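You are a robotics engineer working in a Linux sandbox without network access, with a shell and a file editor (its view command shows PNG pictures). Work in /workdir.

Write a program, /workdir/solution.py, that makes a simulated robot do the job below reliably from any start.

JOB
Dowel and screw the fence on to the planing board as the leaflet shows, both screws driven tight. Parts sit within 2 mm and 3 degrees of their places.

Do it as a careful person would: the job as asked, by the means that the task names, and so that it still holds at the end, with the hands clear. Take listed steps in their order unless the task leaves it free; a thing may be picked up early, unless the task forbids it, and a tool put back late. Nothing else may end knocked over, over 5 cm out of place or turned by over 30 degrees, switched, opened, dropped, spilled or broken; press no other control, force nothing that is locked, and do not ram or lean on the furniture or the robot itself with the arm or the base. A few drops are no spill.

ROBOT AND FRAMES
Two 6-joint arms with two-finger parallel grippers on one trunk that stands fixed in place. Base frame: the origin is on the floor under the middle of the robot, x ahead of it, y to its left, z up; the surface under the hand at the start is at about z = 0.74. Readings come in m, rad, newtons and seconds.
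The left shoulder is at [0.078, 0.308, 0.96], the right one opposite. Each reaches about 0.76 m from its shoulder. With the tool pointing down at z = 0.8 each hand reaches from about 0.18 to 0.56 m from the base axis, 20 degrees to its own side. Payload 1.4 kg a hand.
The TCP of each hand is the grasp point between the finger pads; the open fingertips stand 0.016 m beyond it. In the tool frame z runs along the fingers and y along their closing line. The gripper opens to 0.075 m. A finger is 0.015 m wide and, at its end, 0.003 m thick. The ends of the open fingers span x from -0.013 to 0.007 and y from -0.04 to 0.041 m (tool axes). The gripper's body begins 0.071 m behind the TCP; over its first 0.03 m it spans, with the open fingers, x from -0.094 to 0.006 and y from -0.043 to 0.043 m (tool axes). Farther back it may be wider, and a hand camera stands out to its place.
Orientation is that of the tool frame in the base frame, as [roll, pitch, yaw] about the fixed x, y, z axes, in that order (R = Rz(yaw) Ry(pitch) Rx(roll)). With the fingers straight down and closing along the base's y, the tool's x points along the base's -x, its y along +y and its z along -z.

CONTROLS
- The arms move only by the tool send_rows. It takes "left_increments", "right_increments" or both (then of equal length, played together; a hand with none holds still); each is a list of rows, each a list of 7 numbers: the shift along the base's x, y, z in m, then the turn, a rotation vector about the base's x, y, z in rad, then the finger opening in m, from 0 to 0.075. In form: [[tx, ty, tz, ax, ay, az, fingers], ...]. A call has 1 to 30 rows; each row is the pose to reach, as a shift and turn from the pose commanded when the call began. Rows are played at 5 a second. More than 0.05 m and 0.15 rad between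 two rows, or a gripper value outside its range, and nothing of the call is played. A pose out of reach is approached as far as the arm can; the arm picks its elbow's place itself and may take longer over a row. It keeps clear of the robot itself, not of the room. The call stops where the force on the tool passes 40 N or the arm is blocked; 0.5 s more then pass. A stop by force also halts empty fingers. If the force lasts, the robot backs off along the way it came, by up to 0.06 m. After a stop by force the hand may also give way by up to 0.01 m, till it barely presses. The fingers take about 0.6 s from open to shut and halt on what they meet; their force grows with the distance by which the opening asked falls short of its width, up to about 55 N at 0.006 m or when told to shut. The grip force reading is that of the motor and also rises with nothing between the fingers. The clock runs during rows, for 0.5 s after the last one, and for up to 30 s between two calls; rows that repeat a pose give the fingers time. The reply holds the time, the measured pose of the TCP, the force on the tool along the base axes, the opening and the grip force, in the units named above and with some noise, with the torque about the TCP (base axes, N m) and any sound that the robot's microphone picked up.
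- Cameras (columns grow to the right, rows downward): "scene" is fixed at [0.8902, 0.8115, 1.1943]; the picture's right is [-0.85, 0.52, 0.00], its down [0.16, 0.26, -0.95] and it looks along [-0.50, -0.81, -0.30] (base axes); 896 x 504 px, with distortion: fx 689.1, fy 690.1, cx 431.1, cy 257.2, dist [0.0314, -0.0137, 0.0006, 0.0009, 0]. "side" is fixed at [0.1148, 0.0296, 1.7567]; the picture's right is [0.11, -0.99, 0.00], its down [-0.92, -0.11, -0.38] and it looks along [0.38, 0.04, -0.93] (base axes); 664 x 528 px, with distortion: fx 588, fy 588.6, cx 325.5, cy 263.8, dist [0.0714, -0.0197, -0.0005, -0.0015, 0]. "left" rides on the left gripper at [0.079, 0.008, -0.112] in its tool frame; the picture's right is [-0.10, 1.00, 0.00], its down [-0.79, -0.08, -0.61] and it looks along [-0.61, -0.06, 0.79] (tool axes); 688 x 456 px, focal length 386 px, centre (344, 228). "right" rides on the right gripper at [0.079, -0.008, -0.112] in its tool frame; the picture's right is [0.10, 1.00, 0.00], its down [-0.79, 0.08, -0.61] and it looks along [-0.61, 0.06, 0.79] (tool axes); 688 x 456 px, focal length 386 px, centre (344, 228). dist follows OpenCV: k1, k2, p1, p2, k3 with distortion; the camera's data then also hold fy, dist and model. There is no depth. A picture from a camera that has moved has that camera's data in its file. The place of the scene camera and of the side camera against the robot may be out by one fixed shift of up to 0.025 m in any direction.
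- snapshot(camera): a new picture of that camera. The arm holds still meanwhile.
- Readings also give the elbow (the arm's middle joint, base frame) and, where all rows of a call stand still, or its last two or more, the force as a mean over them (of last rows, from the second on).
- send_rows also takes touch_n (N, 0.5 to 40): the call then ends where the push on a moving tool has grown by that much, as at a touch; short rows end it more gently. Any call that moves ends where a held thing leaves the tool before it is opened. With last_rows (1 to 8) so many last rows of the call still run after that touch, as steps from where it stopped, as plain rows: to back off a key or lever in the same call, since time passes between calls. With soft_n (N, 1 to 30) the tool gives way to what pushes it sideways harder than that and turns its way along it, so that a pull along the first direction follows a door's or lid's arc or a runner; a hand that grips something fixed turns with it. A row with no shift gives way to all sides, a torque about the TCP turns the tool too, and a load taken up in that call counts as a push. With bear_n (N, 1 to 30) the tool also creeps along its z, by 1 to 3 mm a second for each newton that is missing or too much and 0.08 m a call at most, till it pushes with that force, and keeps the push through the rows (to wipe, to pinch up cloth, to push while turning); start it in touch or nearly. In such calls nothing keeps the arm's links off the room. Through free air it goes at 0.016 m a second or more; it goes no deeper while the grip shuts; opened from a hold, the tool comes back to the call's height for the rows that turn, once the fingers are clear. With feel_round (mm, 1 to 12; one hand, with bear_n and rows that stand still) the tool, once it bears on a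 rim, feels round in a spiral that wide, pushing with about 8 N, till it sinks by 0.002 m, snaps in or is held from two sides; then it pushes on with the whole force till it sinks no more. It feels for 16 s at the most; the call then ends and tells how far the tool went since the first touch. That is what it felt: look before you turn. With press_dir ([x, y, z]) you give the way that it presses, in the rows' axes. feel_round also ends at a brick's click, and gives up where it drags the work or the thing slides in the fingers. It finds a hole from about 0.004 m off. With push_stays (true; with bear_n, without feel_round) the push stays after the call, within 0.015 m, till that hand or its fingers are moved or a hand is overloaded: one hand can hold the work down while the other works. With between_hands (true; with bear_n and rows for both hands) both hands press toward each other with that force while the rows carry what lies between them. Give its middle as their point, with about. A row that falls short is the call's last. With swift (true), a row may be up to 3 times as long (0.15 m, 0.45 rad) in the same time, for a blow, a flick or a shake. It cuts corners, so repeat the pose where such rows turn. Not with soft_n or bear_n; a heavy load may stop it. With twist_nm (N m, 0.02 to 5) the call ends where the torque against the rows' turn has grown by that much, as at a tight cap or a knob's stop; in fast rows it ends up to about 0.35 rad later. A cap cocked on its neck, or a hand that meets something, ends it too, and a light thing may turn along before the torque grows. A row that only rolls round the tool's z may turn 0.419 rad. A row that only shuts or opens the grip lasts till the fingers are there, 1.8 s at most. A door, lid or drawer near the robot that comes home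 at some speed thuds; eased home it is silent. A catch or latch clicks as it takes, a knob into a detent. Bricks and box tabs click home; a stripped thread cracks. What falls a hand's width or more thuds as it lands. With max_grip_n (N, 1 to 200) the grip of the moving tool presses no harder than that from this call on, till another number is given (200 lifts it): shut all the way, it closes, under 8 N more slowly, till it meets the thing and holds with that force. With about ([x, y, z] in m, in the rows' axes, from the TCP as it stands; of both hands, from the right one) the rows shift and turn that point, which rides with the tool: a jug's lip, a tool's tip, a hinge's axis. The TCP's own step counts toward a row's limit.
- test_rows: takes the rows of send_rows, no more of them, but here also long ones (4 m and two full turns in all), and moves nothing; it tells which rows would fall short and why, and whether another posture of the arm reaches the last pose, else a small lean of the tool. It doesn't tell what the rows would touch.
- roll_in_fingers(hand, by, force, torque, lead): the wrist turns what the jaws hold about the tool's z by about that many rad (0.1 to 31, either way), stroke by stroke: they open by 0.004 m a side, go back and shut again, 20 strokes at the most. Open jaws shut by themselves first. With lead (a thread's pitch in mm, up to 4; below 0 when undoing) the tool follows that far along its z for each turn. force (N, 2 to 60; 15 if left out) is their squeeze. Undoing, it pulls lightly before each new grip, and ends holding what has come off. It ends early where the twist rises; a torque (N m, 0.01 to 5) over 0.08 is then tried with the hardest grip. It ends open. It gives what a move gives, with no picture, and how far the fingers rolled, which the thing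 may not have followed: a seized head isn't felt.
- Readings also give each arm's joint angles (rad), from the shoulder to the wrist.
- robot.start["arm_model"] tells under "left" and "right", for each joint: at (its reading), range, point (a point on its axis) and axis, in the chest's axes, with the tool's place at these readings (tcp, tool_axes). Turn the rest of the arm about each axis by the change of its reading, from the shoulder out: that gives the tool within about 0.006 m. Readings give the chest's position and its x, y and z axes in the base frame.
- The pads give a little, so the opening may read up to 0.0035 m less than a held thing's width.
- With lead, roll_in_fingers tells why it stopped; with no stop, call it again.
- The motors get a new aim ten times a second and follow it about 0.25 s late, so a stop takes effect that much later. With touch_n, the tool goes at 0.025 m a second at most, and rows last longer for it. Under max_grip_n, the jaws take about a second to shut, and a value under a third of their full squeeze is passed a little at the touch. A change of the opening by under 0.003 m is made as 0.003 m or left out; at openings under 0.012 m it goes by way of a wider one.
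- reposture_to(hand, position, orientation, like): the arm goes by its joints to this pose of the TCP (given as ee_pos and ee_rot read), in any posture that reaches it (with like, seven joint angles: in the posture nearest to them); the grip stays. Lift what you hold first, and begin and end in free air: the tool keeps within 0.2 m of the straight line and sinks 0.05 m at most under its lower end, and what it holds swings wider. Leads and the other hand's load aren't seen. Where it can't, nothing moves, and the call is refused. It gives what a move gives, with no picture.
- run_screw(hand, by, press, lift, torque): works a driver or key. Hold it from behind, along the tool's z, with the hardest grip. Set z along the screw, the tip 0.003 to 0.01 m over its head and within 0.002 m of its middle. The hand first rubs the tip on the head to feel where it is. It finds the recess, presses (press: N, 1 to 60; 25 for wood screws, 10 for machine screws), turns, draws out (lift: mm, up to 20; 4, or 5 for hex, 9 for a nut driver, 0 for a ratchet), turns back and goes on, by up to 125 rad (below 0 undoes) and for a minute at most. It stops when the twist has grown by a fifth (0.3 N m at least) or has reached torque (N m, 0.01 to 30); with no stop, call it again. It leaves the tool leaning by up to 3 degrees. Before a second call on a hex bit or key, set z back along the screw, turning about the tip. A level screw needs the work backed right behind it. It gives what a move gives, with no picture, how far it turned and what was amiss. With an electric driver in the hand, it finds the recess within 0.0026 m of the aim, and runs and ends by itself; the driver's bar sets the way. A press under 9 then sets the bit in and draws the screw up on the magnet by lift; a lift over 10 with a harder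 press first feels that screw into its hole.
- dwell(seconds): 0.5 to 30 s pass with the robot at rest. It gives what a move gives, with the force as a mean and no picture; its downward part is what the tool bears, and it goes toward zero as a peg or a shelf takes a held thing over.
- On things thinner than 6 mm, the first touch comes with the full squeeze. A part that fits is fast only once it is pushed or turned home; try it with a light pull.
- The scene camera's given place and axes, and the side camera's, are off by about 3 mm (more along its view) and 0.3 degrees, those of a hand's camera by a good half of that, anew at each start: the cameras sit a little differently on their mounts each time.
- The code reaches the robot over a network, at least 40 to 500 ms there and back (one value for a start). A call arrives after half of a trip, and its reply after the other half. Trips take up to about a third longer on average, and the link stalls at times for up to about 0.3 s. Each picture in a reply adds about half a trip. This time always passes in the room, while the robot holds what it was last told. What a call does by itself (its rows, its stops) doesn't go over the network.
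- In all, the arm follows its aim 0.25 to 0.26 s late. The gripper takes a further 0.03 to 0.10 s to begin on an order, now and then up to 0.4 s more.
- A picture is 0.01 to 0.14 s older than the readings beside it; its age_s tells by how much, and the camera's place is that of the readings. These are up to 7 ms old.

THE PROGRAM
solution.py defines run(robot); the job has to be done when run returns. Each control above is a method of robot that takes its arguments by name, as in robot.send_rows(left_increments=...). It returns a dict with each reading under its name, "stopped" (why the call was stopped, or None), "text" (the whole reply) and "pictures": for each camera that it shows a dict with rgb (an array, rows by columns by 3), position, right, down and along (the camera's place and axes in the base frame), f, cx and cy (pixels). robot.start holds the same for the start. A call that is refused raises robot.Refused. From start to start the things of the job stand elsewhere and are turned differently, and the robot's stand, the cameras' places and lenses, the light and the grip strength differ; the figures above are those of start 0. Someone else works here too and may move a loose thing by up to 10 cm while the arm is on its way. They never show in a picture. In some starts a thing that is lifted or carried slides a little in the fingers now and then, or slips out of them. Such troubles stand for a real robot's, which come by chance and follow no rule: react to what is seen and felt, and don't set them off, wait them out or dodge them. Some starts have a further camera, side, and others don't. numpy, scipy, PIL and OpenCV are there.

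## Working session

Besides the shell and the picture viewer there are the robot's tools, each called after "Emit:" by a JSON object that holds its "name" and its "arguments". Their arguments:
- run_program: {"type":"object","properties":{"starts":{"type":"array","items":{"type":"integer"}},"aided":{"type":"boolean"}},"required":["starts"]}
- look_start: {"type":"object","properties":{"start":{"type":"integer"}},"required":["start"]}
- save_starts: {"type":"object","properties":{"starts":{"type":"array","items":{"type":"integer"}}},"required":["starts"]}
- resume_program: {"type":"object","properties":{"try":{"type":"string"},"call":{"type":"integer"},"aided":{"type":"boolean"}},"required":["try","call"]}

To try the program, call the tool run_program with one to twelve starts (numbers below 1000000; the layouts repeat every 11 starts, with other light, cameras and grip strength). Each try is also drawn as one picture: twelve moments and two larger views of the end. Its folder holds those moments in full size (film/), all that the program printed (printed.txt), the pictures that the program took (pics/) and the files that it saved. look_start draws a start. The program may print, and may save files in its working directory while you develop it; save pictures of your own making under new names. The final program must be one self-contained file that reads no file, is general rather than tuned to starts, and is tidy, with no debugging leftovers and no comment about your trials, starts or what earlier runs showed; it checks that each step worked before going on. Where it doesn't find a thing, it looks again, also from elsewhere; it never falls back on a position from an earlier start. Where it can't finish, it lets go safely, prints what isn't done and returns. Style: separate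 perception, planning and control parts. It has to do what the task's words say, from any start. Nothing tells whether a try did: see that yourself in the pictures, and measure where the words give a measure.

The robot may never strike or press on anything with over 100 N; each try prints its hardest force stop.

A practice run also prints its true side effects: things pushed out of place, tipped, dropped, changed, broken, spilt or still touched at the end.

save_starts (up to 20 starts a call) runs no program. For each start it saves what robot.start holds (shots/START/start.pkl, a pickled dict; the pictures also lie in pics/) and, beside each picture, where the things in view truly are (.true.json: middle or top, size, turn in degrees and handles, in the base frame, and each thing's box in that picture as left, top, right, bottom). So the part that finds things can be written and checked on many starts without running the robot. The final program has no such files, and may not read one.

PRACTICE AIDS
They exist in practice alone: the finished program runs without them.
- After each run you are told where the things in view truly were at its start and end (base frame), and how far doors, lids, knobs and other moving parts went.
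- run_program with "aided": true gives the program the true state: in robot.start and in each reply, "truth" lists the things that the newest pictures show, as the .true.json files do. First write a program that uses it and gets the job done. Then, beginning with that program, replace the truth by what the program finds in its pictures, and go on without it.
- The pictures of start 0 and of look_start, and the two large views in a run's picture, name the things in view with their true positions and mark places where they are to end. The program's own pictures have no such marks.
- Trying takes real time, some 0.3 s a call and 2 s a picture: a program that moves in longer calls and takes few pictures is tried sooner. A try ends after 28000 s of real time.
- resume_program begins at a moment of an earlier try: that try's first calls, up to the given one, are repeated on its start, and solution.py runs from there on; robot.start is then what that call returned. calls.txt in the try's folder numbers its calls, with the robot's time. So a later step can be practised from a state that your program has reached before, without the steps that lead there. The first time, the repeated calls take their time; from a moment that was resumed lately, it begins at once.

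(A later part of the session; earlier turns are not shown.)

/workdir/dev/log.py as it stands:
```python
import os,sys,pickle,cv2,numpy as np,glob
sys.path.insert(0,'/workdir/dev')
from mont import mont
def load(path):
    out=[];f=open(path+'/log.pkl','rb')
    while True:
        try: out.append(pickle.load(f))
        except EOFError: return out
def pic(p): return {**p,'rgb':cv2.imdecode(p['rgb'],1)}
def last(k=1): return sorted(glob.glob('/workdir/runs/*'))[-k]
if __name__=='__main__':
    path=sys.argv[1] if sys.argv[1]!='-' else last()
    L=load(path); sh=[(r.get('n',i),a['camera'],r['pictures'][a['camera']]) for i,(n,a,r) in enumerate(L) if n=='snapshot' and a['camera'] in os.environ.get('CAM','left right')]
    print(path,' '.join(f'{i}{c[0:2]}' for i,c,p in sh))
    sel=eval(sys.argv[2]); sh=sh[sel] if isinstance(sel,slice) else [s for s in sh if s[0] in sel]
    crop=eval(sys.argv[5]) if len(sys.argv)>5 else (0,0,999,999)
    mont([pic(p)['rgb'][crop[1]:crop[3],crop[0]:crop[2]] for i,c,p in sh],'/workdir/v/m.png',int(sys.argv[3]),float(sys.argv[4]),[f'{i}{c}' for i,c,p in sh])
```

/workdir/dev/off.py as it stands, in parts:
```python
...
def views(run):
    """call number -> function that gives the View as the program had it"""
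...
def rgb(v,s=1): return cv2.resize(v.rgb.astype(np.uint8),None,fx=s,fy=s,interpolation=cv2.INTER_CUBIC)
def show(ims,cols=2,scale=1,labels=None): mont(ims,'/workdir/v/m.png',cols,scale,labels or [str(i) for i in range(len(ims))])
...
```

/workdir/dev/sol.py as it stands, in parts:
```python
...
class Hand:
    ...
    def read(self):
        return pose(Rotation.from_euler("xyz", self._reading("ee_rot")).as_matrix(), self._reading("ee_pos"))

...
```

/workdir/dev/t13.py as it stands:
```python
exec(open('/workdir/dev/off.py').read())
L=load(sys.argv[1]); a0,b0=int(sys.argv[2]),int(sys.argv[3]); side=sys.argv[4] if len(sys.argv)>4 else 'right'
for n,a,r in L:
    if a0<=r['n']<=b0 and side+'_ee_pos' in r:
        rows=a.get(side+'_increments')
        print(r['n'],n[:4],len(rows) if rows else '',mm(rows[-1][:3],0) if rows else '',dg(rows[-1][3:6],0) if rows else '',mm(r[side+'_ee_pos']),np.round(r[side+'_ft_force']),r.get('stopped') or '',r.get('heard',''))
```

```bash
cd /workdir && sed -n 330,630p src/50_job.py && cat src/24_scene.py
```

```text
            self._take_driver()
        if not self.loaded and hole not in self.entered:
            self._pick()
        if not (self.loaded and self._insert(hole)):
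            self._meet(hole)
        self._start(hole)
        self._drive(hole)

    def recover(self, attempt):
        crew, scene, hand = self.crew, self.scene, self.hand
        if scene.driver_home:
            self._let_go()
        elif hand.held is not None:
            hand.lift(0.045)
        crew.survey([STAND] * bool(self.slots) + [BLOCK] * scene.driver_home, attempt, None if scene.driver_home else [crew.left])
        scene.place(FENCE, scene[BED] @ FENCE_SEAT)

    @property
    def bit(self):
        if self.hand.held is None:
            raise Trouble("the driver has left the fingers")
        return self.hand.held[:3, 3]

    @property
    def driver(self):
        return self.hand.tool @ self.hand.held

    def _hold(self, held):
        skin = np.r_[DRIVER_SKIN, [-UP * SCREW_BELOW * self.loaded]]
        self.hand.held, self.hand.cargo = held, apply(held, skin)

    def _in_fingers(self):
        fit = held_driver(self.hand.look(), self.hand.held)
        if fit is None:
            raise Trouble("the driver doesn't sit in the fingers")
        return fit.in_tool

    def _slid(self):
        """Looks whether the driver has slid in the fingers. A shift along it shows far better than a turn."""
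        held = self._in_fingers()
        bit, grip = apply(inverse(self.hand.held) @ held, np.outer((0, DRIVER_GRIP), UP))
        slid = abs(grip[2] - DRIVER_GRIP) > 0.002 or norm(bit) > 0.005
        if slid:
            note("in hand", mm(bit), mm(grip))
            self._hold(held)
        return slid

    def _hover(self, point, within):
        """Brings the bit of the upright driver to a point, and gives the tool's pose for that."""
        for _ in range(4):
            goal = upright(self.hand.tool, self.hand.held, point)
            self.hand.settle(goal, within, [self.bit])
            if not self._slid():
                return goal
        raise Trouble("the driver keeps sliding in the fingers")

    def _carry(self, point, turn):
        """Carries the bit to a point, high enough on the way for the driver to slide a little."""
        crew, hand = self.crew, self.hand
        self._slid()
        crew.move(hand, raised(bit_over(crew.spaces()[0], hand.held, point, turn), 0.025))
        self._slid()
        self._hover(point, 0.002)

    def _lead(self, point, heights):
        """Leads the bit along the vertical through a point, as far as nothing stops it. Tells whether it came all the way."""
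        goal = upright(self.hand.tool, self.hand.held, point)
        for height in heights:
            self.hand.settle(raised(goal, height), 0.0012, [self.bit], tries=2)
            if self.hand.height(goal, self.bit) > height + 0.0045:
                return False
        return True

    def _come_down(self, point):
        """Sets the bit down on a point. As it meets something it drifts outward, so it starts a little inward."""
        above = self._hover(point - 0.001 * self.driver[:3, 0] + UP * 0.005, 0.0008)
        report(self, "above", raised(above, -0.005))
        self.hand.line(raised(above, -0.007), step=0.004)
        report(self, "down", raised(above, -0.005))

    def _bear(self, force, hold=0, turn=0.0):
        """Bears on the bit where it stands, with the driver upright. Tells whether it kept its footing."""
        hand, before = self.hand, self.driver[:3, 3]
        goal = upright(pose(rot_z(turn)) @ hand.tool, hand.held, before)
        hand.press(goal, self.bit, [force], hold)
        report(self, force, goal)
        kept = norm(self.driver[:2, 3] - before[:2]) < 0.006
        if not kept:
            hand.push, hand.trim = [], np.zeros(6)
        return kept

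    def _bear_on_screw(self, force, hold=0, turn=0.0):
        if not self._bear(force, hold, turn):
            raise Trouble("the bit slipped off the screw")

    def _aim(self, box, spot, refine=lambda view, point: point):
        """Where the bit has to be, by the right arm's reckoning, to stand over a spot of a box; and whether it has a screw."""
        frame, driver = self.scene[box], self.driver
        target = apply(frame, spot)

        def measure(view):
            fit, offset = box.spot(view, frame), find_shaft(view, driver)
            seen = refine(view, apply(fit.world, spot)) if fit and offset is not None else None
            if seen is None:
                return None
            self.scene.place(box, fit.world)
            way = across(view, driver[:3, 3])
            return np.r_[way[:2], way @ (seen - target) - offset], self.loaded and screw_on_bit(view, driver, offset)

        points = np.r_[corners(frame, box.size), apply(driver, np.outer(np.linspace(-0.02, 0.06, 12), UP))]
        rows, screws = zip(*self.crew.measure_twice(points, target, measure))
        rows = np.r_[rows, 0.06 * np.eye(2, 3)]
        shift = np.linalg.lstsq(rows[:, :2], rows[:, 2], rcond=None)[0]
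        note("aim", mm(shift))
        return target + np.r_[shift, 0], any(screws)

    def _take_driver(self):
        crew, scene, hand = self.crew, self.scene, self.hand
        crew.sight(hand, BLOCK, 0.3, 15 * DEG)
        driver = scene[BLOCK] @ pose(place=BLOCK_BIT)
        grip = driver_grip(crew.spaces(BLOCK)[0], driver)
        crew.move(hand, shifted(grip.tool, -0.07 * driver[:3, 0]), grip.opening)
        view = hand.look()
        fit = held_driver(view, inverse(view.tool) @ driver)
        if fit is None:
            raise Trouble("the driver is not in its block")
        grip.tool = shifted(grip.tool, apply(fit.world, UP * DRIVER_GRIP) - grip.tool[:3, 3])
        hand.settle(grip.tool, 0.001)
        held = centred(inverse(hand.tool) @ fit.world)
        if not grip.holding[0] < hand.grip(0) < grip.holding[1]:
            raise Trouble("the grip missed the driver")
        self._hold(held)
        self._hold(self._in_fingers())
        self.holster = self.driver
        hand.weight = [(-UP * DRIVER_WEIGHT, np.zeros(3))]
        scene.driver_home = False
        self._lead(self.holster[:3, 3], (0.02, 0.045, 0.07, 0.095))

    def _pick(self):
        """Presses the bit into a head until it starts to turn, so that it finds the cross, and draws the screw out."""
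        crew, hand = self.crew, self.hand
        if not self.slots:
            raise DeadEnd("no screw is left")
        spot = STAND_HEADS[self.slots[0]]
        self._carry(apply(self.scene.need(STAND), spot) + UP * 0.018, 0)
        for _ in range(6):
            head, _ = self._aim(STAND, spot, lambda view, point: find_head(view, point, 0.003))
            self._come_down(head)
            all(self._bear(force) for force in (2, 4, 6, 7))
            hand.ease()
            self._lead(self.driver[:3, 3], (0.006, 0.016, 0.03, 0.048))
            self._slid()
            view = crew.left.look()
            report(self, "up", hand.tool)
            if find_head(view, apply(self.scene[STAND], spot)) is None:
                offset = find_shaft(view, self.driver)
                if offset is None or screw_on_bit(view, self.driver, offset):
                    self.slots.pop(0)
                    self.loaded = True
                    self._hold(hand.held)
                    return
            self._hover(head + UP * 0.018, 0.002)
        raise Trouble("the bit doesn't take up the screw")

    def _insert(self, hole):
        """Feels the screw into its hole; it hangs loosely and must not be tipped. Tells whether it was still on the bit."""
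        hand, over = self.hand, UP * (SCREW_BELOW + 0.013)
        self._carry(apply(self.scene[FENCE], SCREW_HOLES[hole]) + over, 0)
        for tries in (3, 8, 8):
            mouth, self.loaded = self._aim(FENCE, SCREW_HOLES[hole])
            if not self.loaded:
                return False
            for offset in pecks(0.0014)[:tries]:
                entry = mouth + offset + UP * SCREW_BELOW
                goal = raised(self._hover(entry + UP * 0.004, 0.0008), -0.004)
                report(self, "above", goal)
                if hand.sink(goal, self.bit, 0.007):
                    self.entered.add(hole)
                    self._lead(entry, (-0.012, -0.018, -0.023))
                    report(self, "in", goal)
                    return True
                hand.lift(0.012)
            self._hover(mouth + over, 0.002)
        raise Trouble("the screw doesn't go into its hole")

    def _start(self, hole):
        """Starts the thread, then swings the hand round the screw to where the wrist can push harder."""
        crew, hand = self.crew, self.hand
        for force in (2, 5, 8, 11, 13):
            self._bear_on_screw(force, 4 * (force > 5))
        self.loaded = False
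        self._hold(hand.held)
        self._bear_on_screw(5)
        crew.park(crew.left)
        goal = bit_over(crew.spaces()[0], hand.held, self.driver[:3, 3], self.PUSHING_TURN)
        for left in range(7, 0, -1):
            self._bear_on_screw(5, turn=wrap(yaw_of(goal @ hand.held) - yaw_of(self.driver)) / left)

    def _meet(self, hole):
        """Sets the bit on a screw that was left standing in its hole."""
        self._carry(apply(self.scene[FENCE], SCREW_HOLES[hole]) + UP * 0.04, 0)
        mouth, _ = self._aim(FENCE, SCREW_HOLES[hole])
        if hole not in self.entered:
            raise DeadEnd("a screw has come off the bit")
        self.hand.feel(raised(self._hover(mouth + UP * 0.02, 0.001), -0.02), self.bit, 0.012, 0.0008)

    def _drive(self, hole):
        """The driver runs while it is pushed, the stronger the harder. Its clutch clicks when the screw is tight."""
        link, hand = self.crew.link, self.hand
        clicks, heights = link.clicks, []
        for force in [7, 11, 15, 18, 21] + [24] * 8:
            self._bear_on_screw(force, 4)
            heights.append(self.driver[2, 3])
            if link.clicks > clicks or (len(heights) > 6 and heights[-3] - heights[-1] < 0.001):
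                break
        for force in [31, 33] + [35] * 10:
            if link.clicks > clicks or not hand.shove(upright(hand.tool, hand.held, self.driver[:3, 3] - UP * 0.001), self.bit, force):
                break
            self._bear_on_screw(24)
        if not hand.adrift:
            all(self._bear(force) for force in (10, 2))
        self._slid()
        proud = self.driver[2, 3] + RECESS - apply(self.scene[FENCE], SCREW_HOLES[hole])[2]
        note("driven", link.clicks - clicks, mm(proud), mm(np.diff(heights)))
        hand.lift(0.04)
        if link.clicks == clicks or proud > 0.006:
            raise Trouble("the screw is not tight")

    def put_away(self):
        crew, scene, hand = self.crew, self.scene, self.hand
        if scene.driver_home:
            return
        foot = self.holster[:3, 3]
        mouth = foot + UP * (BLOCK_SIZE[2] - BLOCK_BIT[2]) - 0.001 * self.holster[:3, 0]
        self._carry(mouth + UP * 0.012, yaw_of(self.holster) - crew.spaces()[0].bearing(foot))
        for offset in pecks(0.003):
            self._come_down(mouth + offset)
            for force in (1, 2, 3, 3):
                if self.driver[2, 3] < mouth[2] - 0.007 or not self._bear(force):
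                    break
            hand.ease()
            if self.driver[2, 3] < mouth[2] - 0.005:
                break
            hand.lift(0.01)
        else:
            raise Trouble("the driver doesn't go into its block")
        if not self._lead(np.r_[self.driver[:2, 3], foot[2]], (0.04, 0.022, 0.006, -0.001)):
            raise Trouble("the driver sticks in its block")
        report(self, "in", hand.tool)
        self._let_go()

    def _let_go(self):
        """Opens the fingers and takes them back from round the driver in its block."""
        hand, tool = self.hand, self.hand.tool
        hand.unload()
        self.scene.driver_home = True
        if self.crew.space(hand).clearance(tool, 0.075) < 0.005 and tool[2, 3] > TABLE + 0.1:
            hand.line(tool)
            hand.play([hand.command] * 2, min(0.075, hand.opening + 0.006))
            hand.grip(0.075)
            hand.line(shifted(hand.tool, -0.07 * unit(tool[:3, 2] * (1, 1, 0))))


def persist(step, recover, attempts=5):
    """Does a step, and after each mishap recovers and tries again. Tells whether it worked out."""
    for attempt in range(attempts):
        try:
            if attempt:
                recover(attempt - 1)
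            step()
            return True
        except Trouble as trouble:
            print(f"Trouble: {trouble}.")
            note("TROUBLE", trouble, where())
            if isinstance(trouble, DeadEnd):
                break
    return False


def run(robot):
    crew = Crew(robot)
    dowelling, fencing, screwing = Dowelling(crew), Fencing(crew), Screwing(crew)
    stages = [[("finding the parts", crew.find_parts, lambda attempt: crew.survey([BLOCK], attempt))],
              [(f"dowel {hole + 1}", functools.partial(dowelling.fit, hole), dowelling.recover) for hole in (0, 1)],
              [("the fence", fencing.fit, fencing.recover)],
              [(f"screw {hole + 1}", functools.partial(screwing.fit, hole), screwing.recover) for hole in (0, 1)]]
    undone = []
    for stage in stages:
        blocked = bool(undone)
        for name, step, recover in stage:
            if blocked or not persist(step, recover):
                undone.append(name)
            mark(name, locals())
    if not persist(screwing.put_away, screwing.recover, 3):
        undone.append("putting the driver away")
    if not persist(crew.withdraw, lambda attempt: None, 3):
        undone.append("clearing the hands")
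    print(f"Not done: {', '.join(undone)}." if undone else "The fence is dowelled and screwed on.")


class Scene:
    """What is known of the bench: where the things are, and how high the rest stands."""

    LEVELS = (0.036, 0.024, 0.012, 0.0)
    UNSEEN = 0.048

    def __init__(self, calibration):
        self.calibration = calibration
        self.frames = {}
        self.dowels = []
        self.filled = set()
        self.driver_home = True
        self.clutter = np.full(Plan.SHAPE, self.UNSEEN, np.float32)
        self.green = np.zeros(Plan.SHAPE, bool)

    def __getitem__(self, box):
        return self.frames.get(box.name)

    def need(self, box):
        if self[box] is None:
            raise Trouble(f"the {box.name} has not been found")
        return self[box]

    def place(self, box, frame):
        """Notes where a box lies; it is no longer part of the clutter."""
        level = flattened(frame, BED_TOP if box is FENCE and self.over_bed(frame[:3, 3]) else TABLE)
        propped = box is FENCE and np.any(np.greater(gap(frame, level), (0.007, 5 * DEG)))
        self.frames[box.name] = frame if propped else level
        self.clutter[Plan.footprint(frame, box.size + 0.014)] = 0

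    def over_bed(self, point):
        return self[BED] is not None and bool(np.all(np.abs(apply(inverse(self[BED]), point)[:2]) < BED_SIZE[:2] / 2))

    def bed_points(self):
        """Points over the bed and over the strip before it."""
        grid = np.mgrid[-0.8:0.5:4j, -0.5:0.5:4j, 1:1:1j].reshape(3, -1).T
        return apply(self[BED], grid * BED_SIZE)

    def sight_bed(self, view, covered=None):
        """The bed's pose as a near view shows it."""
        fit = BED.spot(view, self[BED], covered=covered)
        if fit is None:
            raise Trouble("the bed is no longer where it was")
        note("bed", fit.matched, fit.expected, mm(fit.world[:3, 3] - self[BED][:3, 3]), dg(difference(fit.world, self[BED])[3:]))
        self.place(BED, fit.world)
        return fit.world

    def forget_dowel(self, dowel):
        self.dowels = [other for other in self.dowels if other is not dowel]

    def sight_dowel(self, view, dowel):
        """A loose dowel's pose as a near view shows it."""
        fits = [fit for fit in dowels_on_bench(view) if gap(fit.world, dowel)[0] < 0.015]
        fit = fits[0] if fits else fit_dowel(view, dowel, 0.003, 5 * DEG, not self.over_bed(dowel[:3, 3]))
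        if fit.share < 0.4:
            if (share_of(view, view.bench, apply(dowel, DOWEL_SKIN / 2)) or 0) > 0.5:
                raise Trouble("the dowel is no longer where it was")
            return dowel
        seen = flat_pose(*fit.world[:2, 3], yaw_of(dowel) + wrap(yaw_of(fit.world) - yaw_of(dowel), np.pi), dowel[2, 3])
        self.forget_dowel(dowel)
        self.dowels.append(seen)
        return seen

    def sight_dowel_on_bed(self, view, bed):
        """The pose of a dowel that lies on the bed, from a view and the bed's fit in it; or None."""
        self.dowels = [other for other in self.dowels if not self.over_bed(other[:3, 3])]
        dowel = dowel_on_bed(view, bed.world, self.filled)
        if dowel is None:
            return None
        local = inverse(bed.world) @ dowel
        level = BED_REBATE if local[0, 3] < BED_STEP else BED_SIZE[2]
        self.dowels.append(self[BED] @ flattened(local, level + DOWEL_RADIUS))
        note("on bed", mm(local[:3, 3]), dg(yaw_of(local)))
        return self.dowels[-1]

    def carve(self, view):
        """Where the bench shows, nothing stands in the line of sight."""
        bare = ~grow(~view.bare, 1)
        for level in self.LEVELS:
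            seen = Plan.warp(view, bare, TABLE + level) > 0.5
            self.clutter[seen] = np.minimum(self.clutter[seen], level)
        self.green |= Plan.warp(view, ~grow(~view.bench, 2), TABLE) > 0.5

    def bare_spots(self, near):
        """Points of the bench with only bench round them, the nearest first."""
        free = ~grow(~self.green | (self.heights() > 0), 7)
        spots = Plan.places(6 * np.argwhere(free[::6, ::6]))
        spots = np.c_[spots, np.full(len(spots), TABLE)]
        return spots[np.argsort(np.linalg.norm(spots - near, axis=1))]

    def calibrate(self, view):
        """Fits the bed in a view, if it shows well, and improves the calibration by it."""
        doubt = (8, 4, 3)[min(2, self.calibration.count(view.side))]
        fit = None
        if self[BED] is not None:
            if view.shows(view.project(apply(self[BED], BED.shape.points))).mean() < 0.3:
                return
            fit = BED.spot(view, self[BED], 0.001, 0.2 * DEG, doubt)
        fit = fit or BED.search([view], doubt)
        if fit and fit.share > 0.87:
            self.frames[BED.name] = self.calibration.add_bed(view, fit)

    def take_stock(self, views, boxes):
        """Looks for these boxes and for the loose dowels in the views of a survey. Gives the boxes that it didn't find."""
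        for view in views:
            view.update()
            self.carve(view)
        self.clutter[:np.argmax(self.green.sum(1) > 60)] = 0
        fits = {box: box.search(views) for box in boxes}
        for box, fit in fits.items():
            if fit:
                self.place(box, fit.world)
        if self[BED] is not None:
            self.place(BED, self[BED])
            self.dowels = self._loose_dowels(views)
        return [box for box, fit in fits.items() if not fit]

    def _loose_dowels(self, views):
        sightings = [(view, fit) for view in views for fit in dowels_on_bench(view)]
        sightings.sort(key=lambda pair: norm(pair[1].world[:3, 3] - pair[0].camera[:3, 3]) / pair[1].overlap ** 2)
        found = []
        for view, fit in sightings:
            frame = flattened(fit.world, TABLE + DOWEL_RADIUS)
            core = apply(frame, np.outer((-0.006, 0, 0.006), (1, 0, 0)))
            later = views[views.index(view) + 1:]
            gone = any((share_of(other, ~grow(~other.bench, 6), core) or 0) > 0.9 for other in later)
            if not gone and self._could_be_dowel(frame) and all(gap(frame, other)[0] > 0.015 for other in found):
                found.append(frame)
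        return found

    def _could_be_dowel(self, frame):
        place = frame[:3, 3]
        return place[0] < 0.8 and not self.over_bed(place) and self.clutter[self._cell(place)] < self.UNSEEN

    @staticmethod
    def _cell(point):
        return tuple(np.clip(np.round(Plan.cells(point)).astype(int), 0, np.array(Plan.SHAPE) - 1))

    def heights(self, without=None):
        """How high things stand over the bench, with some margin round them. One thing may be left out."""
        heights = self.clutter.copy()
        for frame in self.dowels:
            heights[Plan.footprint(frame, DOWEL_SIZE + 0.024) & (heights < 0.02)] = 0
        heights = cv2.morphologyEx(heights, cv2.MORPH_OPEN, np.ones((5, 5), np.uint8))

        def stamp(frame, size, top):
            covered = Plan.footprint(frame, np.array([*size[:2], 0]))
            heights[covered] = np.maximum(heights[covered], top)

        for frame in self.dowels:
            if frame is not without:
                stamp(frame, DOWEL_SIZE, frame[2, 3] + DOWEL_RADIUS - TABLE)
        if self[BED] is not None:
            stamp(self[BED], BED_SIZE, BED_REBATE)
            stamp(self[BED] @ pose(place=((BED_SIZE[0] / 2 + BED_STEP) / 2, 0, 0)),
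                  (BED_SIZE[0] / 2 - BED_STEP, BED_SIZE[1]), BED_SIZE[2])
            for hole in self.filled:
                stamp(self[BED] @ pose(place=DOWEL_HOLES[hole]), (0.008, 0.008), BED_SIZE[2] + DOWEL_LENGTH / 2)
        for box, extra in ((FENCE, 0), (STAND, 0.009), (BLOCK, 0)):
            if self[box] is not None and box is not without:
                stamp(self[box], box.size, corners(self[box], box.size)[:, 2].max() - TABLE + extra)
        if self[BLOCK] is None:
            stamp(flat_pose(0.7, -0.35, 0), (0.4, 0.45), 0.24)
        else:
            stamp(self[BLOCK] @ pose(place=-BLOCK_BIT), (0.055, 0.055), 0.205)
            if self.driver_home and without is not BLOCK:
                stamp(self[BLOCK] @ pose(place=BLOCK_BIT), (0.07, 0.085), 0.235)
        return cv2.dilate(heights, cv2.getStructuringElement(cv2.MORPH_ELLIPSE, (5, 5)))
```

```bash
cd /workdir && W=170 dev/n runs/063_start62 | grep -v -e " bed [0-9]" | tail -60
```

```text
32 seen [-4 -1.4 0] -0.11
38 take left height 1.2 width 6.2
45 put 2.0
52 match 0.83 [0.83, 0.52, 0.43] 0.23
52 on bed [-2.5 29.5 28] -0.0
60 take right height 1.5 width 6.2
64 held 7.4 [2.1 -0.7] 0.14
71 surface 0.7
79 off [2.6 0.4 -0.2]
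80 peck 0 3 -0.5
81 peck 0 7 -0.0
92 off [-0.4 -0.5 -2.9]
93 peck 1 3 3.9
94 peck 1 7 6.8
103 datum 0.1
113 home 11.5 off [1.2 0.8] 38
124 home 11.2 off [3.5 1.3] 38
132 home 11.7 off [0.9 0.6] 38
143 home 2.8 off [-0.5 -0.7] 38
159 home -0.7 off [-0.6 1.4] 38
161 CHECKPOINT dowel1
161 clock 257.3
161 dowel [640 -73 744] right cost 2.24
163 seen [-4.4 0.9 0] 5.09
170 take right height 0.8 width 6.6
177 put -0.4
183 match 0.79 [0.79, 0.49, 0.49] 0.25
183 on bed [1.9 31.1 28] 2.0
189 take right height 1.3 width 6.2
194 held 7.7 [2.2 -1] 0.122
203 surface 0.2
212 off [-0.3 -0.3 -2.8]
213 peck 0 3 3.3
214 peck 0 7 4.0
215 peck 0 11 3.8
224 datum 6.9
241 home -9.7 off [-5.6 -1.8] 38
254 home -20.8 off [-3.7 -2.8] 38
270 home -16.1 off [-3.6 -0.5] 38
272 TROUBLE the dowel is not in its hole _press_home:2309 < fit:2179 < persist:2738
284 match 0.58 [0.56, 0.58, 0.54] 0.23
286 match 0.55 [0.55, 0.55, 0.53] 0.23
286 TROUBLE no dowel is to be had _fetch:2214 < _staged:2191 < fit:2177 < persist:2738
298 match 0.57 [0.55, 0.54, 0.57] 0.23
300 match 0.57 [0.54, 0.57, 0.51] 0.24
300 TROUBLE no dowel is to be had _fetch:2214 < _staged:2191 < fit:2177 < persist:2738
312 match 0.54 [0.54, 0.54, 0.27] 0.23
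314 match 0.58 [0.58, 0.57, 0.53] 0.23
314 TROUBLE no dowel is to be had _fetch:2214 < _staged:2191 < fit:2177 < persist:2738
326 match 0.58 [0.56, 0.58, 0.55] 0.23
328 match 0.57 [0.54, 0.57, 0.52] 0.24
328 TROUBLE no dowel is to be had _fetch:2214 < _staged:2191 < fit:2177 < persist:2738
328 CHECKPOINT dowel2
328 clock 547.0 ['dowel 2']
328 CHECKPOINT thefence
328 clock 547.0 ['dowel 2', 'the fence']
328 CHECKPOINT screw1
328 clock 547.0 ['dowel 2', 'the fence', 'screw 1']
328 CHECKPOINT screw2
328 clock 547.0 ['dowel 2', 'the fence', 'screw 1', 'screw 2']
```

```bash
cd /workdir && python3 dev/t13.py runs/063_start62 190 272 | cut -c1-200; ls runs/063_start62 runs/063_start62/pics | head -100
```

```text
190 send 2 [11.  7. 12.] [ 2. -3. -0.] [482.9 -49.  778.3] [ 1. -0. -2.]  
191 send 5 [ 2.  1. 39.] [ 0. -0. -0.] [484.1 -49.3 814.5] [ 1.  0. -1.]  
192 send 22 [  85. -176.  -11.] [-95.  43.  88.] [ 570.4 -223.6  808.2] [-1. -0.  0.]  
193 send 2 [ 1. -2. -1.] [-1.  2.  2.] [ 571.5 -224.2  807.1] [-2. -1.  1.]  
195 send 6 [-4. 70.  4.] [-0.  0. -0.] [ 568.3 -157.3  811. ] [-2. -3.  1.]  
196 send 3 [ -2.   3. -15.] [-0. -0. -0.] [ 564.8 -154.1  799. ] [-1. -1.  1.]  
197 send 1 [ 2. -2.  3.] [-0. -0. -0.] [ 566.1 -156.3  799.5] [-4. -2.  0.]  
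199 send 3 [-1. 14. -1.] [1. 0. 0.] [ 567.5 -141.9  800.2] [-3. -2. -0.]  
200 send 2 [ 1. -4. -8.] [-1. -0.  0.] [ 567.7 -144.1  794.4] [-0.  0.  2.]  
201 send 5 [ -1.  -1. -11.] [ 0. -0. -1.] [ 567.8 -145.   785.5] [-0.  0.  2.]  
202 send 3 [ -8.   3. -12.] [1. 3. 0.] [ 567.  -144.5  784.7] [-2. -0.  1.]  
203 send 4 [-14.   0. -21.] [1. 4. 0.] [ 566.2 -142.7  783.1] [1. 2. 8.]  
204 send 5 [24.  0. 41.] [-3. -8. -0.] [ 569.4 -143.2  786.3] [4. 2. 0.]  
205 send 2 [ 2. -0. 14.] [-0. -1.  0.] [ 569.8 -143.2  793.3] [-4. -2.  0.]  
206 send 3 [ -1. -14. -10.] [0. 1. 0.] [ 568.7 -156.4  787.2] [ 2.  1. -0.]  
207 send 1 [-0.  0.  1.] [ 0. -0.  0.] [ 568.6 -156.4  786.9] [-1.  0. -0.]  
208 send 1 [-0. -0.  1.] [ 0. -0.  0.] [ 568.7 -156.5  786.8] [-4. -3.  0.]  
209 send 1 [-0. -0.  1.] [ 0. -0.  0.] [ 569.5 -157.6  787.7] [ 2.  0. -1.]  
210 send 1 [-3.  4.  1.] [ 0. -0. -0.] [ 567.8 -155.4  789.4] [ 3.  1. -0.]  
211 send 2 [ 2.  0. -9.] [-0. -0.  0.] [ 569.3 -153.8  787. ] [-3. -3.  1.]  
212 send 1 [-3. -3. -5.] [-0.  1.  0.] [ 567.7 -155.5  783.3] [ 4.  2. -0.]  
213 send 3 [ -8.   2. -14.] [ 1.  3. -0.] [ 567.3 -155.4  781.2] [-1.  1.  2.]  
214 send 4 [-14.  -1. -22.] [ 1.  4. -0.] [ 566.4 -155.5  779.1] [-0. -0.  6.]  
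215 send 4 [-14.   0. -22.] [ 1.  4. -0.] [ 565.8 -155.4  777.9] [-2. -2. 10.]  
216 send 6 [38. -0. 62.] [ -4. -11.   0.] [ 570.2 -156.6  784. ] [-5. -3.  1.]  
217 send 2 [0. 0. 0.] [0. 0. 0.] [ 571.  -155.4  785.4] [-1. -1.  0.]  
218 send 4 [0. 0. 0.] [0. 0. 0.] [ 571.4 -155.5  785.3] [ 0. -0.  0.]  
219 send 5 [ 3. -0. 42.] [ 0. -0.  0.] [ 570.  -155.8  820.3] [-4. -4.  0.]  
220 send 24 [ -7.  12. -20.] [  50.  -17. -104.] [ 565.8 -143.8  807.6] [7. 2. 0.]  
221 send 4 [ -1.  -1. -23.] [ 0.  1. -1.] [ 565.6 -144.1  788.3] [ 0. -0.  2.]  
222 send 4 [-0. -0. -8.] [-0. -0.  0.] [ 568.3 -143.3  787.9] [1. 0. 4.]  
223 send 6 [2. 1. 9.] [-0. -1.  1.] [ 567.4 -143.1  788.8] [ 0. -0.  0.]  
224 send 2 [ -9.  -1. -11.] [-1.  2. -0.] [ 563.2 -145.   788. ] [6. 1. 3.]  
225 send 2 [ 7.  1. 14.] [ 1. -2.  0.] [ 562.8 -145.3  788.1] [-3. -1. -1.]  
226 send 5 [-0. -1. 38.] [-0. -0.  0.] [ 564.8 -145.8  822.2] [ 8.  3. -0.]  
227 send 4 [  8. -20. -11.] [0. 0. 0.] [ 572.4 -165.9  817.9] [2. 1. 0.]  
229 send 2 [-1.  6.  6.] [ 0. -1. -0.] [ 569.9 -162.5  815.4] [ 8.  2. -1.]  
230 send 1 [ 0. -2.  2.] [-1. -0. -0.] [ 570.1 -163.8  817.6] [-1. -1. -1.]  
231 send 1 [-1.  1. -4.] [0. 1. 1.] [ 569.9 -162.2  818.5] [ 0. -0.  1.]  
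232 send 1 [ 1. -2.  0.] [-1. -0. -1.] [ 572.5 -163.9  820.9] [7. 2. 1.]  
233 send 1 [0. 1. 1.] [ 1. -0.  1.] [ 572.  -161.9  820.6] [ 1. -0.  0.]  
234 send 1 [ 0. -1.  1.] [-0. -0. -1.] [ 572.1 -162.4  820.9] [-3. -2. -2.]  
235 send 1 [-0. -1. -0.] [0. 0. 1.] [ 572.3 -163.7  820.5] [-0.  1.  0.]  
236 send 1 [-0. -3. -3.] [-1.  0. -1.] [ 569.2 -166.1  813.9] [-7. -2. -0.]  
237 send 4 [ 2.  1. -7.] [-0. -0.  1.] [ 573.8 -165.1  813.8] [-1. -1.  0.]  
238 send 4 [-2.  2. -1.] [ 1.  0. -0.] [ 572.5 -163.6  812.1] [-3. -1. -0.]  
239 send 3 [-1.  1. -4.] [-0.  0. -0.] [ 570.  -163.9  805.5] [ 1. -0.  1.]  
240 send 3 [ 1.  0. -6.] [ 0. -0. -0.] [ 571.1 -162.9  802.1] [-2. -0.  0.]  
241 send 2 [ -8.  -2. -10.] [-1.  2.  0.] [ 565.1 -164.   792.3] [5. 1. 0.]  
242 send 1 [3. 1. 5.] [ 0. -1.  0.] [ 564.6 -164.5  790.7] [ 5.  1. -0.]  
243 send 4 [-0. -1. 28.] [ 0. -0. -0.] [ 564.4 -164.8  815.7] [-0.  0.  0.]  
244 send 2 [9. 3. 4.] [ 1. -2. -0.] [ 570.4 -162.9  819.7] [-1.  1. -0.]  
246 send 2 [-0. -4. -7.] [-0.  1. -0.] [ 573.7 -164.8  820.4] [ 0. -0. -0.]  
247 send 1 [-5. -1. -0.] [-0.  1.  0.] [ 571.  -165.8  819.4] [4. 1. 1.]  
248 send 1 [ 4.  2. -1.] [ 0. -1. -0.] [ 574.7 -164.8  819.1] [-8. -2. -1.]  
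249 send 1 [-5. -0.  3.] [-1.  1.  0.] [ 571.2 -164.4  820.2] [6. 2. 0.]  
250 send 5 [  1.   0. -15.] [-0.  0.  0.] [ 569.9 -166.7  809.8] [-7. -2.  1.]  
251 send 3 [-0.  1. -5.] [0. 0. 1.] [ 569.6 -164.5  803.1] [-0.  0.  0.]  
252 send 4 [-1.  2. -7.] [ 0.  0. -1.] [ 569.  -162.7  793.3] [ 6.  1. -0.]  
253 send 5 [  2.  -6. -10.] [-1. -0.  0.] [ 571.1 -166.5  788.2] [-0.  0.  1.]  
254 send 2 [ -7.  -0. -11.] [-0.  2. -0.] [ 568.3 -168.9  781.2] [-2. -1.  1.]  
255 send 1 [ 5. -0.  8.] [-0. -1. -0.] [ 569.1 -169.3  783.9] [-3. -1. -0.]  
256 send 5 [ 1. -1. 43.] [-0. -0. -0.] [ 568.7 -169.2  820.8] [ 9.  3. -1.]  
257 send 2 [ 2.  7. -3.] [ 1. -1.  0.] [ 570.1 -164.   820. ] [-6. -1. -0.]  
259 send 1 [-0.  2. -1.] [ 0. -0. -0.] [ 570.1 -162.7  819. ] [-9. -2.  0.]  
260 send 1 [ 1. -3. -0.] [-0. -0. -0.] [ 572.4 -162.8  819.7] [8. 2. 0.]  
261 send 1 [-4. -2. -6.] [-0.  1.  0.] [ 570.5 -163.9  818.1] [ 1. -0.  0.]  
262 send 1 [2. 0. 2.] [ 0. -0. -0.] [ 571.  -164.   817.9] [-4. -1. -1.]  
263 send 1 [3. 0. 6.] [ 0. -1. -0.] [ 572.4 -164.6  821. ] [-4. -2. -2.]  
264 send 1 [-1. -1. -5.] [-0.  0. -0.] [ 570.2 -165.3  815. ] [3. 1. 0.]  
265 send 2 [-0. -0. -0.] [-0.  0. -0.] [ 571.4 -165.1  819. ] [ 4.  1. -1.]  
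266 send 5 [ -0.  -0. -11.] [ 0. -0. -0.] [ 572.3 -165.8  810.9] [-0.  1.  0.]  
267 send 4 [ 0.  4. -1.] [-0. -0. -0.] [ 571.1 -163.2  806. ] [4. 2. 1.]  
268 send 4 [-1. -2. -8.] [-0.  0.  0.] [ 570.9 -164.3  799.1] [0. 0. 0.]  
269 send 3 [-0.  0. -7.] [ 1.  0. -0.] [ 571.5 -164.1  793.9] [-1. -0.  0.]  
270 send 2 [ -7.  -2. -11.] [-1.  2. -0.] [ 568.2 -166.1  785.9] [-0. -0.  1.]  
271 send 1 [5. 1. 7.] [ 0. -1.  0.] [ 569.2 -165.9  786.3] [4. 1. 0.]  
272 send 5 [ 1. -0. 36.] [ 0. -0.  0.] [ 571.1 -164.9  818.5] [-0. -0. -1.]  
runs/063_start62:
calls.txt
dowel1.pkl
dowel2.pkl
film
film.png
findingtheparts.pkl
log.pkl
notes.txt
pics
printed.txt
screw1.pkl
screw2.pkl
solution.py
thefence.pkl
views.pkl

runs/063_start62/pics:
000_left.json
000_left.png
000_right.json
000_right.png
000_scene.json
000_scene.png
000_side.json
000_side.png
002_left.json
002_left.png
004_right.json
004_right.png
008_right.json
008_right.png
011_right.json
011_right.png
013_right.json
013_right.png
016_right.json
016_right.png
019_right.json
019_right.png
022_right.json
022_right.png
026_left.json
026_left.png
028_left.json
028_left.png
031_left.json
031_left.png
033_left.json
033_left.png
036_left.json
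036_left.png
039_left.json
039_left.png
042_left.json
042_left.png
068_right.json
068_right.png
083_right.json
083_right.png
086_right.json
086_right.png
107_right.json
107_right.png
132_right.json
132_right.png
142_right.json
142_right.png
156_right.json
156_right.png
165_right.json
165_right.png
178_right.json
178_right.png
194_right.json
194_right.png
216_right.json
216_right.png
228_right.json
228_right.png
233_right.json
233_right.png
265_right.json
265_right.png
283_right.json
283_right.png
297_right.json
297_right.png
315_left.json
315_left.png
317_left.json
317_left.png
321_right.json
321_right.png
323_right.json
323_right.png
325_right.json
325_right.png
327_right.json
327_right.png
```

```bash
cd /workdir && cat dev/off.py; cat dev/harness.py
```

```text
import sys,pickle,json,glob; sys.path.insert(0,'/workdir/dev')
exec(''.join(open(f).read() for f in sorted(glob.glob('/workdir/src/*.py'))))
exec(open('/workdir/dev/harness.py').read())
from log import load,pic,last; from mont import mont
def note(*a): print('  note',*a)
def getjob(path): return _fix(_U(open(path,'rb')).load()[1])
def allof(path):
    out=[];f=open(path,'rb')
    while True:
        try: out.append(pickle.load(f))
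        except EOFError: return out
def views(run):
    """call number -> function that gives the View as the program had it"""
    L={r['n']:r for n,a,r in load(run)}; out={}
    S=load(sorted(glob.glob('/workdir/runs/018_start0'))[0])[0][2]
    if 'arm_model' in L[min(L)]: S=L[min(L)]
    kin={s:Kinematics(S['arm_model'][s],S['chest position']) for s in ('left','right')}
    for d in allof(run+'/views.pkl'):
        def make(d=d,cal=None):
            if cal is None: cal=Calibration(kin); cal.terms=d['terms']; cal.bench_colours=dict(d.get('bench',{}))
            v=View(pic(L[d['n']]['pictures'][d['side']]),d['read'],Posture(**d['posture']),d['opening'],cal); v.held=d['held']; return v
        out[d['n']]=make
    return out
def paint(v):
    im=v.rgb.copy()*.45
    for m,c in ((v.bench,(0,90,0)),(v.wood,(130,120,0)),(v.walnut,(140,0,0)),(v.floor,(0,0,130)),(v.gripper,(60,0,60))): im[m]+=c
    return im.clip(0,255).astype(np.uint8)
def dots(im,px,c,s=1,r=8):
    for p in np.reshape(px,(-1,2)):
        if np.all(np.abs(p)<3000): cv2.circle(im,tuple(np.round((p+.5)*s*8-4).astype(int)),r,c,-1,cv2.LINE_AA,3)
    return im
def rgb(v,s=1): return cv2.resize(v.rgb.astype(np.uint8),None,fx=s,fy=s,interpolation=cv2.INTER_CUBIC)
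def show(ims,cols=2,scale=1,labels=None): mont(ims,'/workdir/v/m.png',cols,scale,labels or [str(i) for i in range(len(ims))])
def layout(k):
    T={}
    for f in glob.glob(f'/workdir/shots/{k}/pics/*.true.json'):
        for t in json.load(open(f))['things']:
            L=T.setdefault(t['name'],[])
            if not any(np.allclose(t['centre'],u['centre'],atol=.002) for u in L): L.append(t)
    return T
def yawtilt(T):
    z=T[:3,2]; y=T[:3,1]; yaw=np.arctan2(-y[0],y[1]); f=np.array([np.cos(yaw),np.sin(yaw),0]); return dg([yaw,np.arctan2(z@f,-z[2])],0)
def truecrew(k):
    class R: pass
    R.start=pickle.load(open(f'/workdir/shots/{k}/start.pkl','rb')); crew=Crew(R); S=crew.scene; S.clutter[:]=0; S.green[:]=True
    T=pickle.load(open('/workdir/dev/layouts.pkl','rb'))[k]
    for n,L in T.items():
        for t in L:
            if 'size' not in t or 'foot_top_z' not in t: continue
            c=t['centre']; f=flat_pose(c[0],c[1],t['yaw']*DEG)
            if 'bed' in n: S.frames['bed']=flat_pose(c[0],c[1],wrap((t['yaw']-90)*DEG,np.pi))
            elif 'fence' in n: S.frames['fence']=f
            elif n=='tool block': S.frames['block']=f
            elif n=='screw stand': S.frames['stand']=f
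            elif 'dowel' in n: S.dowels.append(flat_pose(c[0],c[1],(t['yaw']+90)*DEG,.744))
            elif 'screw' in n or c[0]>1.1 or abs(c[1])>.58: continue
            else:
                m=Plan.footprint(f,np.array(t['size'])); S.clutter[m]=np.maximum(S.clutter[m],min(.048,t['foot_top_z'][1]-.74))
    W=T.get('wood screw',[])
    if S[STAND] is None and len(W)==2:
        a,b=sorted((np.array(w['centre']) for w in W),key=lambda c:c[0]); y=np.arctan2(*(b-a)[1::-1]); S.frames['stand']=flat_pose(*a[:2],y)@pose(place=(-.015,0,0))
    return crew
import pickle,time,os,traceback,io
np.set_printoptions(precision=4,suppress=True,linewidth=170)
class Rec:
    def __init__(s,robot,base=0): s.r=robot; s.start=robot.start; s.Refused=robot.Refused; s.n=base; s.f=open('log.pkl','wb'); s.put('start',{},robot.start)
    def put(s,n,a,rep):
        r={k:v for k,v in rep.items() if k!='pictures'}
        r['pictures']={c:{**p,'rgb':cv2.imencode('.png',p['rgb'],[cv2.IMWRITE_PNG_COMPRESSION,1])[1]} for c,p in rep.get('pictures',{}).items()}
        r['n']=s.n; pickle.dump((n,a,r),s.f); s.f.flush()
    def __getattr__(s,n):
        def f(**a):
            rep=getattr(s.r,n)(**a); s.n+=1; s.put(n,a,rep); return rep
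        return f
REPORT=False; REC=[None]; NOTES=[None]
def extra(rep): return [l for l in rep['text'].split('\n') if not l.startswith(('left_','right_','chest','clock','right joints','left joints'))]
def mm(v,n=1): return np.round(np.asarray(v)*1000,n)
def dg(v,n=2): return np.round(np.asarray(v)/DEG,n)
def note(*a):
    if NOTES[0] is None: NOTES[0]=open('notes.txt','w')
    print(REC[0].n if REC[0] else '',*a,file=NOTES[0],flush=True)
class _P(pickle.Pickler):
    def persistent_id(s,o):
        if isinstance(o,Rec): return ('rec','')
        if isinstance(o,type) and globals().get(o.__name__) is o: return ('g',o.__name__)
        if isinstance(o,Box): return ('g',o.name.upper())
class _U(pickle.Unpickler):
    def persistent_load(s,p): return REC[0] if p[0]=='rec' else globals()[p[1]]
_look=Hand.look
def _logged(self):
    v=_look(self)
    with open('views.pkl','ab') as f: pickle.dump(dict(n=REC[0].n,side=v.side,read=self.read,posture=v.posture.__dict__,opening=v.opening,terms={k:t.copy() for k,t in self.calibration.terms.items()},held=self.held,bench=dict(self.calibration.bench_colours)),f)
    return v
Hand.look=_logged
def checkpoint(job,tag):
    eyes=job.crew.eyes
    for v in eyes.values():
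        for k in list(v.__dict__):
            if k in ('linear','red','blue','light'): del v.__dict__[k]
    job.crew.link.readings.pop('pictures',None)
    with open(f'{tag}.pkl','wb') as f: _P(f).dump((REC[0].n,job))
    note('CHECKPOINT',tag)
def restore(robot,path):
    REC[0]=Rec(robot); n,job=_U(open(path,'rb')).load(); REC[0].n=n; _fix(job); return job
def _fix(job):
    c=job.crew.calibration
    job.crew.link.__dict__.setdefault('clicks',0)
    for h in (job.crew.left,job.crew.right): h.__dict__.setdefault('adrift',False)
    if not hasattr(c,'bench_colours'): c.bench_colours={'left':(np.array([-.04,-.39]),95),'right':(np.array([-.02,-.345]),100)}
    return job
def start(robot):
    REC[0]=Rec(robot); return REC[0]
def tr(link,names,cam='side'):
    T=link.call('snapshot',camera=cam)['truth']
    note('  T',' | '.join(f"{t['name'][-6:]} {t.get('pivot',t['centre'])} y{t.get('yaw',t.get('now'))} t{t.get('tilt',t.get('axis'))}" for t in T if any(n in t['name'] for n in names)))
    return T
def st(h,tag=''):
    note(tag,'tcp',mm(h.tool[:3,3]),'F',h._reading('ft_force'),'M',np.array(h._reading('moment')),'w',mm(h.opening),h._reading('grasp_force'),extra(h.link.readings))
def guarded(f):
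    def run(robot):
        try: f(robot)
        except Exception as e: note(traceback.format_exc()[-900:]); print('FAILED',repr(e))
    return run
class J: pass
def trace(cls,names,what,cam='scene'):
    for nm in names:
        def wrap_(f,nm=nm):
            def g(self,*a,**k):
                r=f(self,*a,**k); T=self.link.call('snapshot',camera=cam)['truth']
                note(nm,self.push and self.push[0][0][2],mm(self.tool[:3,3]),self._reading('ft_force'),mm(self.opening),'|'.join(f"{t.get('pivot',t['centre'])} y{t.get('yaw')} t{t.get('tilt')}" for t in T if what(t))); return r
            return g
        setattr(cls,nm,wrap_(getattr(cls,nm)))
def where():
    import sys
    return ' < '.join(f'{f.name}:{f.lineno}' for f in traceback.extract_tb(sys.exc_info()[2])[::-1][:5])
def mark(name,L):
    job=J(); job.crew=L['crew']; job.D,job.F,job.S=L['dowelling'],L['fencing'],L['screwing']; S=job.crew.scene
    if name.startswith('find'):
        c=job.crew.calibration; note('sightings',len(c.sightings),'misfit',round(c.misfit),'marks',len(c.marks),'tips',list(c.fingertips),*[(k,*mm(f[:2,3],0).tolist(),float(dg(yaw_of(f),0))) for k,f in S.frames.items() if f is not None],'dowels',*[mm(f[:2,3],0) for f in S.dowels])
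    checkpoint(job,name.replace(' ','')+''); note('clock',job.crew.link.readings['clock'],L['undone'])
_run=run
def truth(self):
    T=self.crew.link.call('snapshot',camera='scene')['truth']
    return T,([t for t in T if 'shaft' in t['name']] or [dict(pivot=[0,0,0],axis=[0,0],now=0)])[0]
def report(self,tag,goal):
    if not REPORT or 'truth' not in self.crew.link.readings: return
    hand=self.hand; T,sh=truth(self)
    sc=min([t for t in T if 'wood screw' in t['name']] or [dict(centre=[0,0,0],yaw=0,tilt=0)],key=lambda t:norm(np.subtract(t['centre'],sh['pivot'])))
    note(tag,mm(apply(hand.tool,self.bit)-apply(goal,self.bit)),dg(difference(hand.tool,goal)[3:],1),'F',hand._reading('ft_force')[2],hand._reading('moment'),'| sh',mm(sh['pivot'],0),sh['axis'][:2],sh['now'],'| sc',mm(sc['centre'],0),sc['yaw'],sc['tilt'],[l for l in extra(self.crew.link.readings) if 'so far' not in l and 'snap' not in l][:0])
    return sh,sc
```

```bash
cd /workdir && cat > dev/t40.py <<'E'
exec(open('/workdir/dev/off.py').read())
V=views(sys.argv[1]); ns=[int(a) for a in sys.argv[2:]]
print(sorted(V))
show([rgb(V[n]()) for n in ns],2,1,[str(n) for n in ns])
E
python3 dev/t40.py runs/063_start62 194 198 228 284 286 298; grep -n "def dowel_on_bed" -A62 src/22_things.py
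```

```text
[2, 4, 7, 9, 11, 13, 15, 17, 20, 22, 24, 26, 28, 30, 32, 52, 64, 67, 85, 107, 116, 128, 137, 148, 163, 183, 194, 198, 228, 245, 258, 275, 277, 280, 282, 284, 286, 289, 291, 294, 296, 298, 300, 303, 305, 308, 310, 312, 314, 317, 319, 322, 324, 326, 328]
283:def dowel_on_bed(view, bed, filled):
284-    """The pose of a dowel that lies on the bed, or None. Wood on wood shows only by its shading."""
285-    cell = 0.001
286-    half = (BED_SIZE[:2] / 2 / cell).astype(int)
287-    grid = np.stack(np.mgrid[-half[0]:half[0] + 1, -half[1]:half[1] + 1], -1) * cell
288-    level = np.where(grid[..., :1] < BED_STEP, BED_REBATE, BED_SIZE[2]) + DOWEL_RADIUS
289-    pixels = view.project(apply(bed, np.concatenate([grid, level], -1)))
290-    usable = view.shows(pixels) & (sample(view.timber.astype(np.float32), pixels) > 0.5)
291-    for hole in filled:
292-        usable &= np.linalg.norm(grid - DOWEL_HOLES[hole, :2], axis=-1) > 0.014
293-    rims = view.project(apply(bed, BED.shape.points[BED.shape.rim]))
294-    holes = grow(np.any([view.outline(rim) for rim in np.split(rims, (12, 24, 30))], 0), 2)
295-    light = np.log(cv2.inpaint(view.rgb[..., 1].astype(np.uint8), holes.astype(np.uint8), 3, cv2.INPAINT_TELEA) + np.float32(6))
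296-    flat = sample(light, pixels)
297-    flat[~usable] = np.median(flat[usable]) if usable.any() else 0
298-    odd = np.clip(ndimage.median_filter(flat, (1, 81)) - flat, 0, 0.3) * usable  # The grain and the step run along y.
299-    near = np.stack(np.mgrid[-26:27, -26:27], -1) * cell
300-    yaws, scores = np.arange(0, 180, 10) * DEG, []
301-    for yaw in yaws:
302-        along, across = np.abs(near @ rot_z(yaw)[:2, :2]).transpose(2, 0, 1)
303-        inner = (along < 0.015) & (across < 0.004)
304-        ends, sides = (along > 0.018) & (along < 0.026) & (across < 0.004), (along < 0.015) & (np.abs(across - 0.012) < 0.003)
305-        scores.append(cv2.filter2D(odd, -1, inner / inner.sum() - 0.7 * ends / ends.sum() - 0.7 * sides / sides.sum()))
306-    best, turn = np.max(scores, 0), np.argmax(scores, 0)
307-    peaks = np.argwhere((best == ndimage.maximum_filter(best, 15)) & (best > 0.04))
308-    matches = [match_dowel(view, light, bed @ flat_pose(*grid[peak], yaws[turn[peak]], level[peak][0]))
309-               for peak in sorted(map(tuple, peaks), key=lambda peak: -best[peak])[:3]]
310-    score, frame = max(matches, key=lambda match: match[0], default=(0, None))
311-    note("match", round(score, 2), [round(float(m[0]), 2) for m in matches], round(best.max(), 2))
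312-    return frame if score > 0.68 else None
313-
314-
315-def held_dowel(view, expected):
316-    """A dowel's pose in the tool frame, seen end on between the fingers and over the bench; None if it sits askew."""
317-    cell, span, face = 0.0001, 130, 0.00285
318-    across = np.array([0.0, 1.0, 0.0])
319-    axes = np.array([np.cross(expected[:3, 0], across), across])
320-    grid = np.stack(np.mgrid[-span:span + 1, -60:61], -1) * cell
321-    pixels = view.project_held(apply(expected, (-DOWEL_LENGTH / 2, 0, 0)) + grid @ axes)
322-    radius = np.linalg.norm(np.mgrid[-40:41, -40:41] * cell, axis=0)
323-    inner, outer = np.abs(radius - face + 0.0004) < 0.0004, np.abs(radius - face - 0.0004) < 0.0004
324-    score = cv2.filter2D(np.sqrt(sample(view.rgb[..., 0].copy(), pixels) / 255), -1, inner / inner.sum() - outer / outer.sum())
325-    score[:, :40] = score[:, -40:] = 0
326-    row, column = np.unravel_index(np.argmax(score), score.shape)
327-    labels, _ = ndimage.label(sample(view.red, pixels[:, column - 15:column + 16]).mean(1) > 0.17)
328-    extent = np.sum(labels == labels[row]) * cell
329-    note("held", mm(extent), mm(grid[row, column]), round(float(score.max()), 3))
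330-    if not labels[row] or not 0.0055 < extent < 0.0098:
331-        return None
332-    return shifted(expected, grid[row, column] @ axes)
333-
334-
335-def held_driver(view, expected):
336-    """The driver's pose in the tool frame, from the black panel on its green body; None if that doesn't show."""
337-    dark = (view.red > -0.15) & (view.light < -0.1)
338-    slide = spread((0.008, 0.0015, 0.008), (0.7 * DEG, 4 * DEG, 0.7 * DEG))
339-    fits = (fit_shape(view, PANEL, expected @ pose(place=-UP * sunk), slide, dark, view.green, (24, 12, 5, 3, 2))
340-            for sunk in (0, 0.01, -0.01, 0.02))
341-    foot = np.linspace((-0.0213, -0.01, 0.126), (-0.0213, 0.01, 0.126), 9)
342-    for fit in fits:
343-        sides = [share_of(view, mask, apply(fit.world, foot + UP * step)) or 0 for mask, step in ((dark, 0.0015), (view.green, -0.0015))]
344-        if fit.matched > 45 and min(sides) > 0.7:
345-            return fit
```

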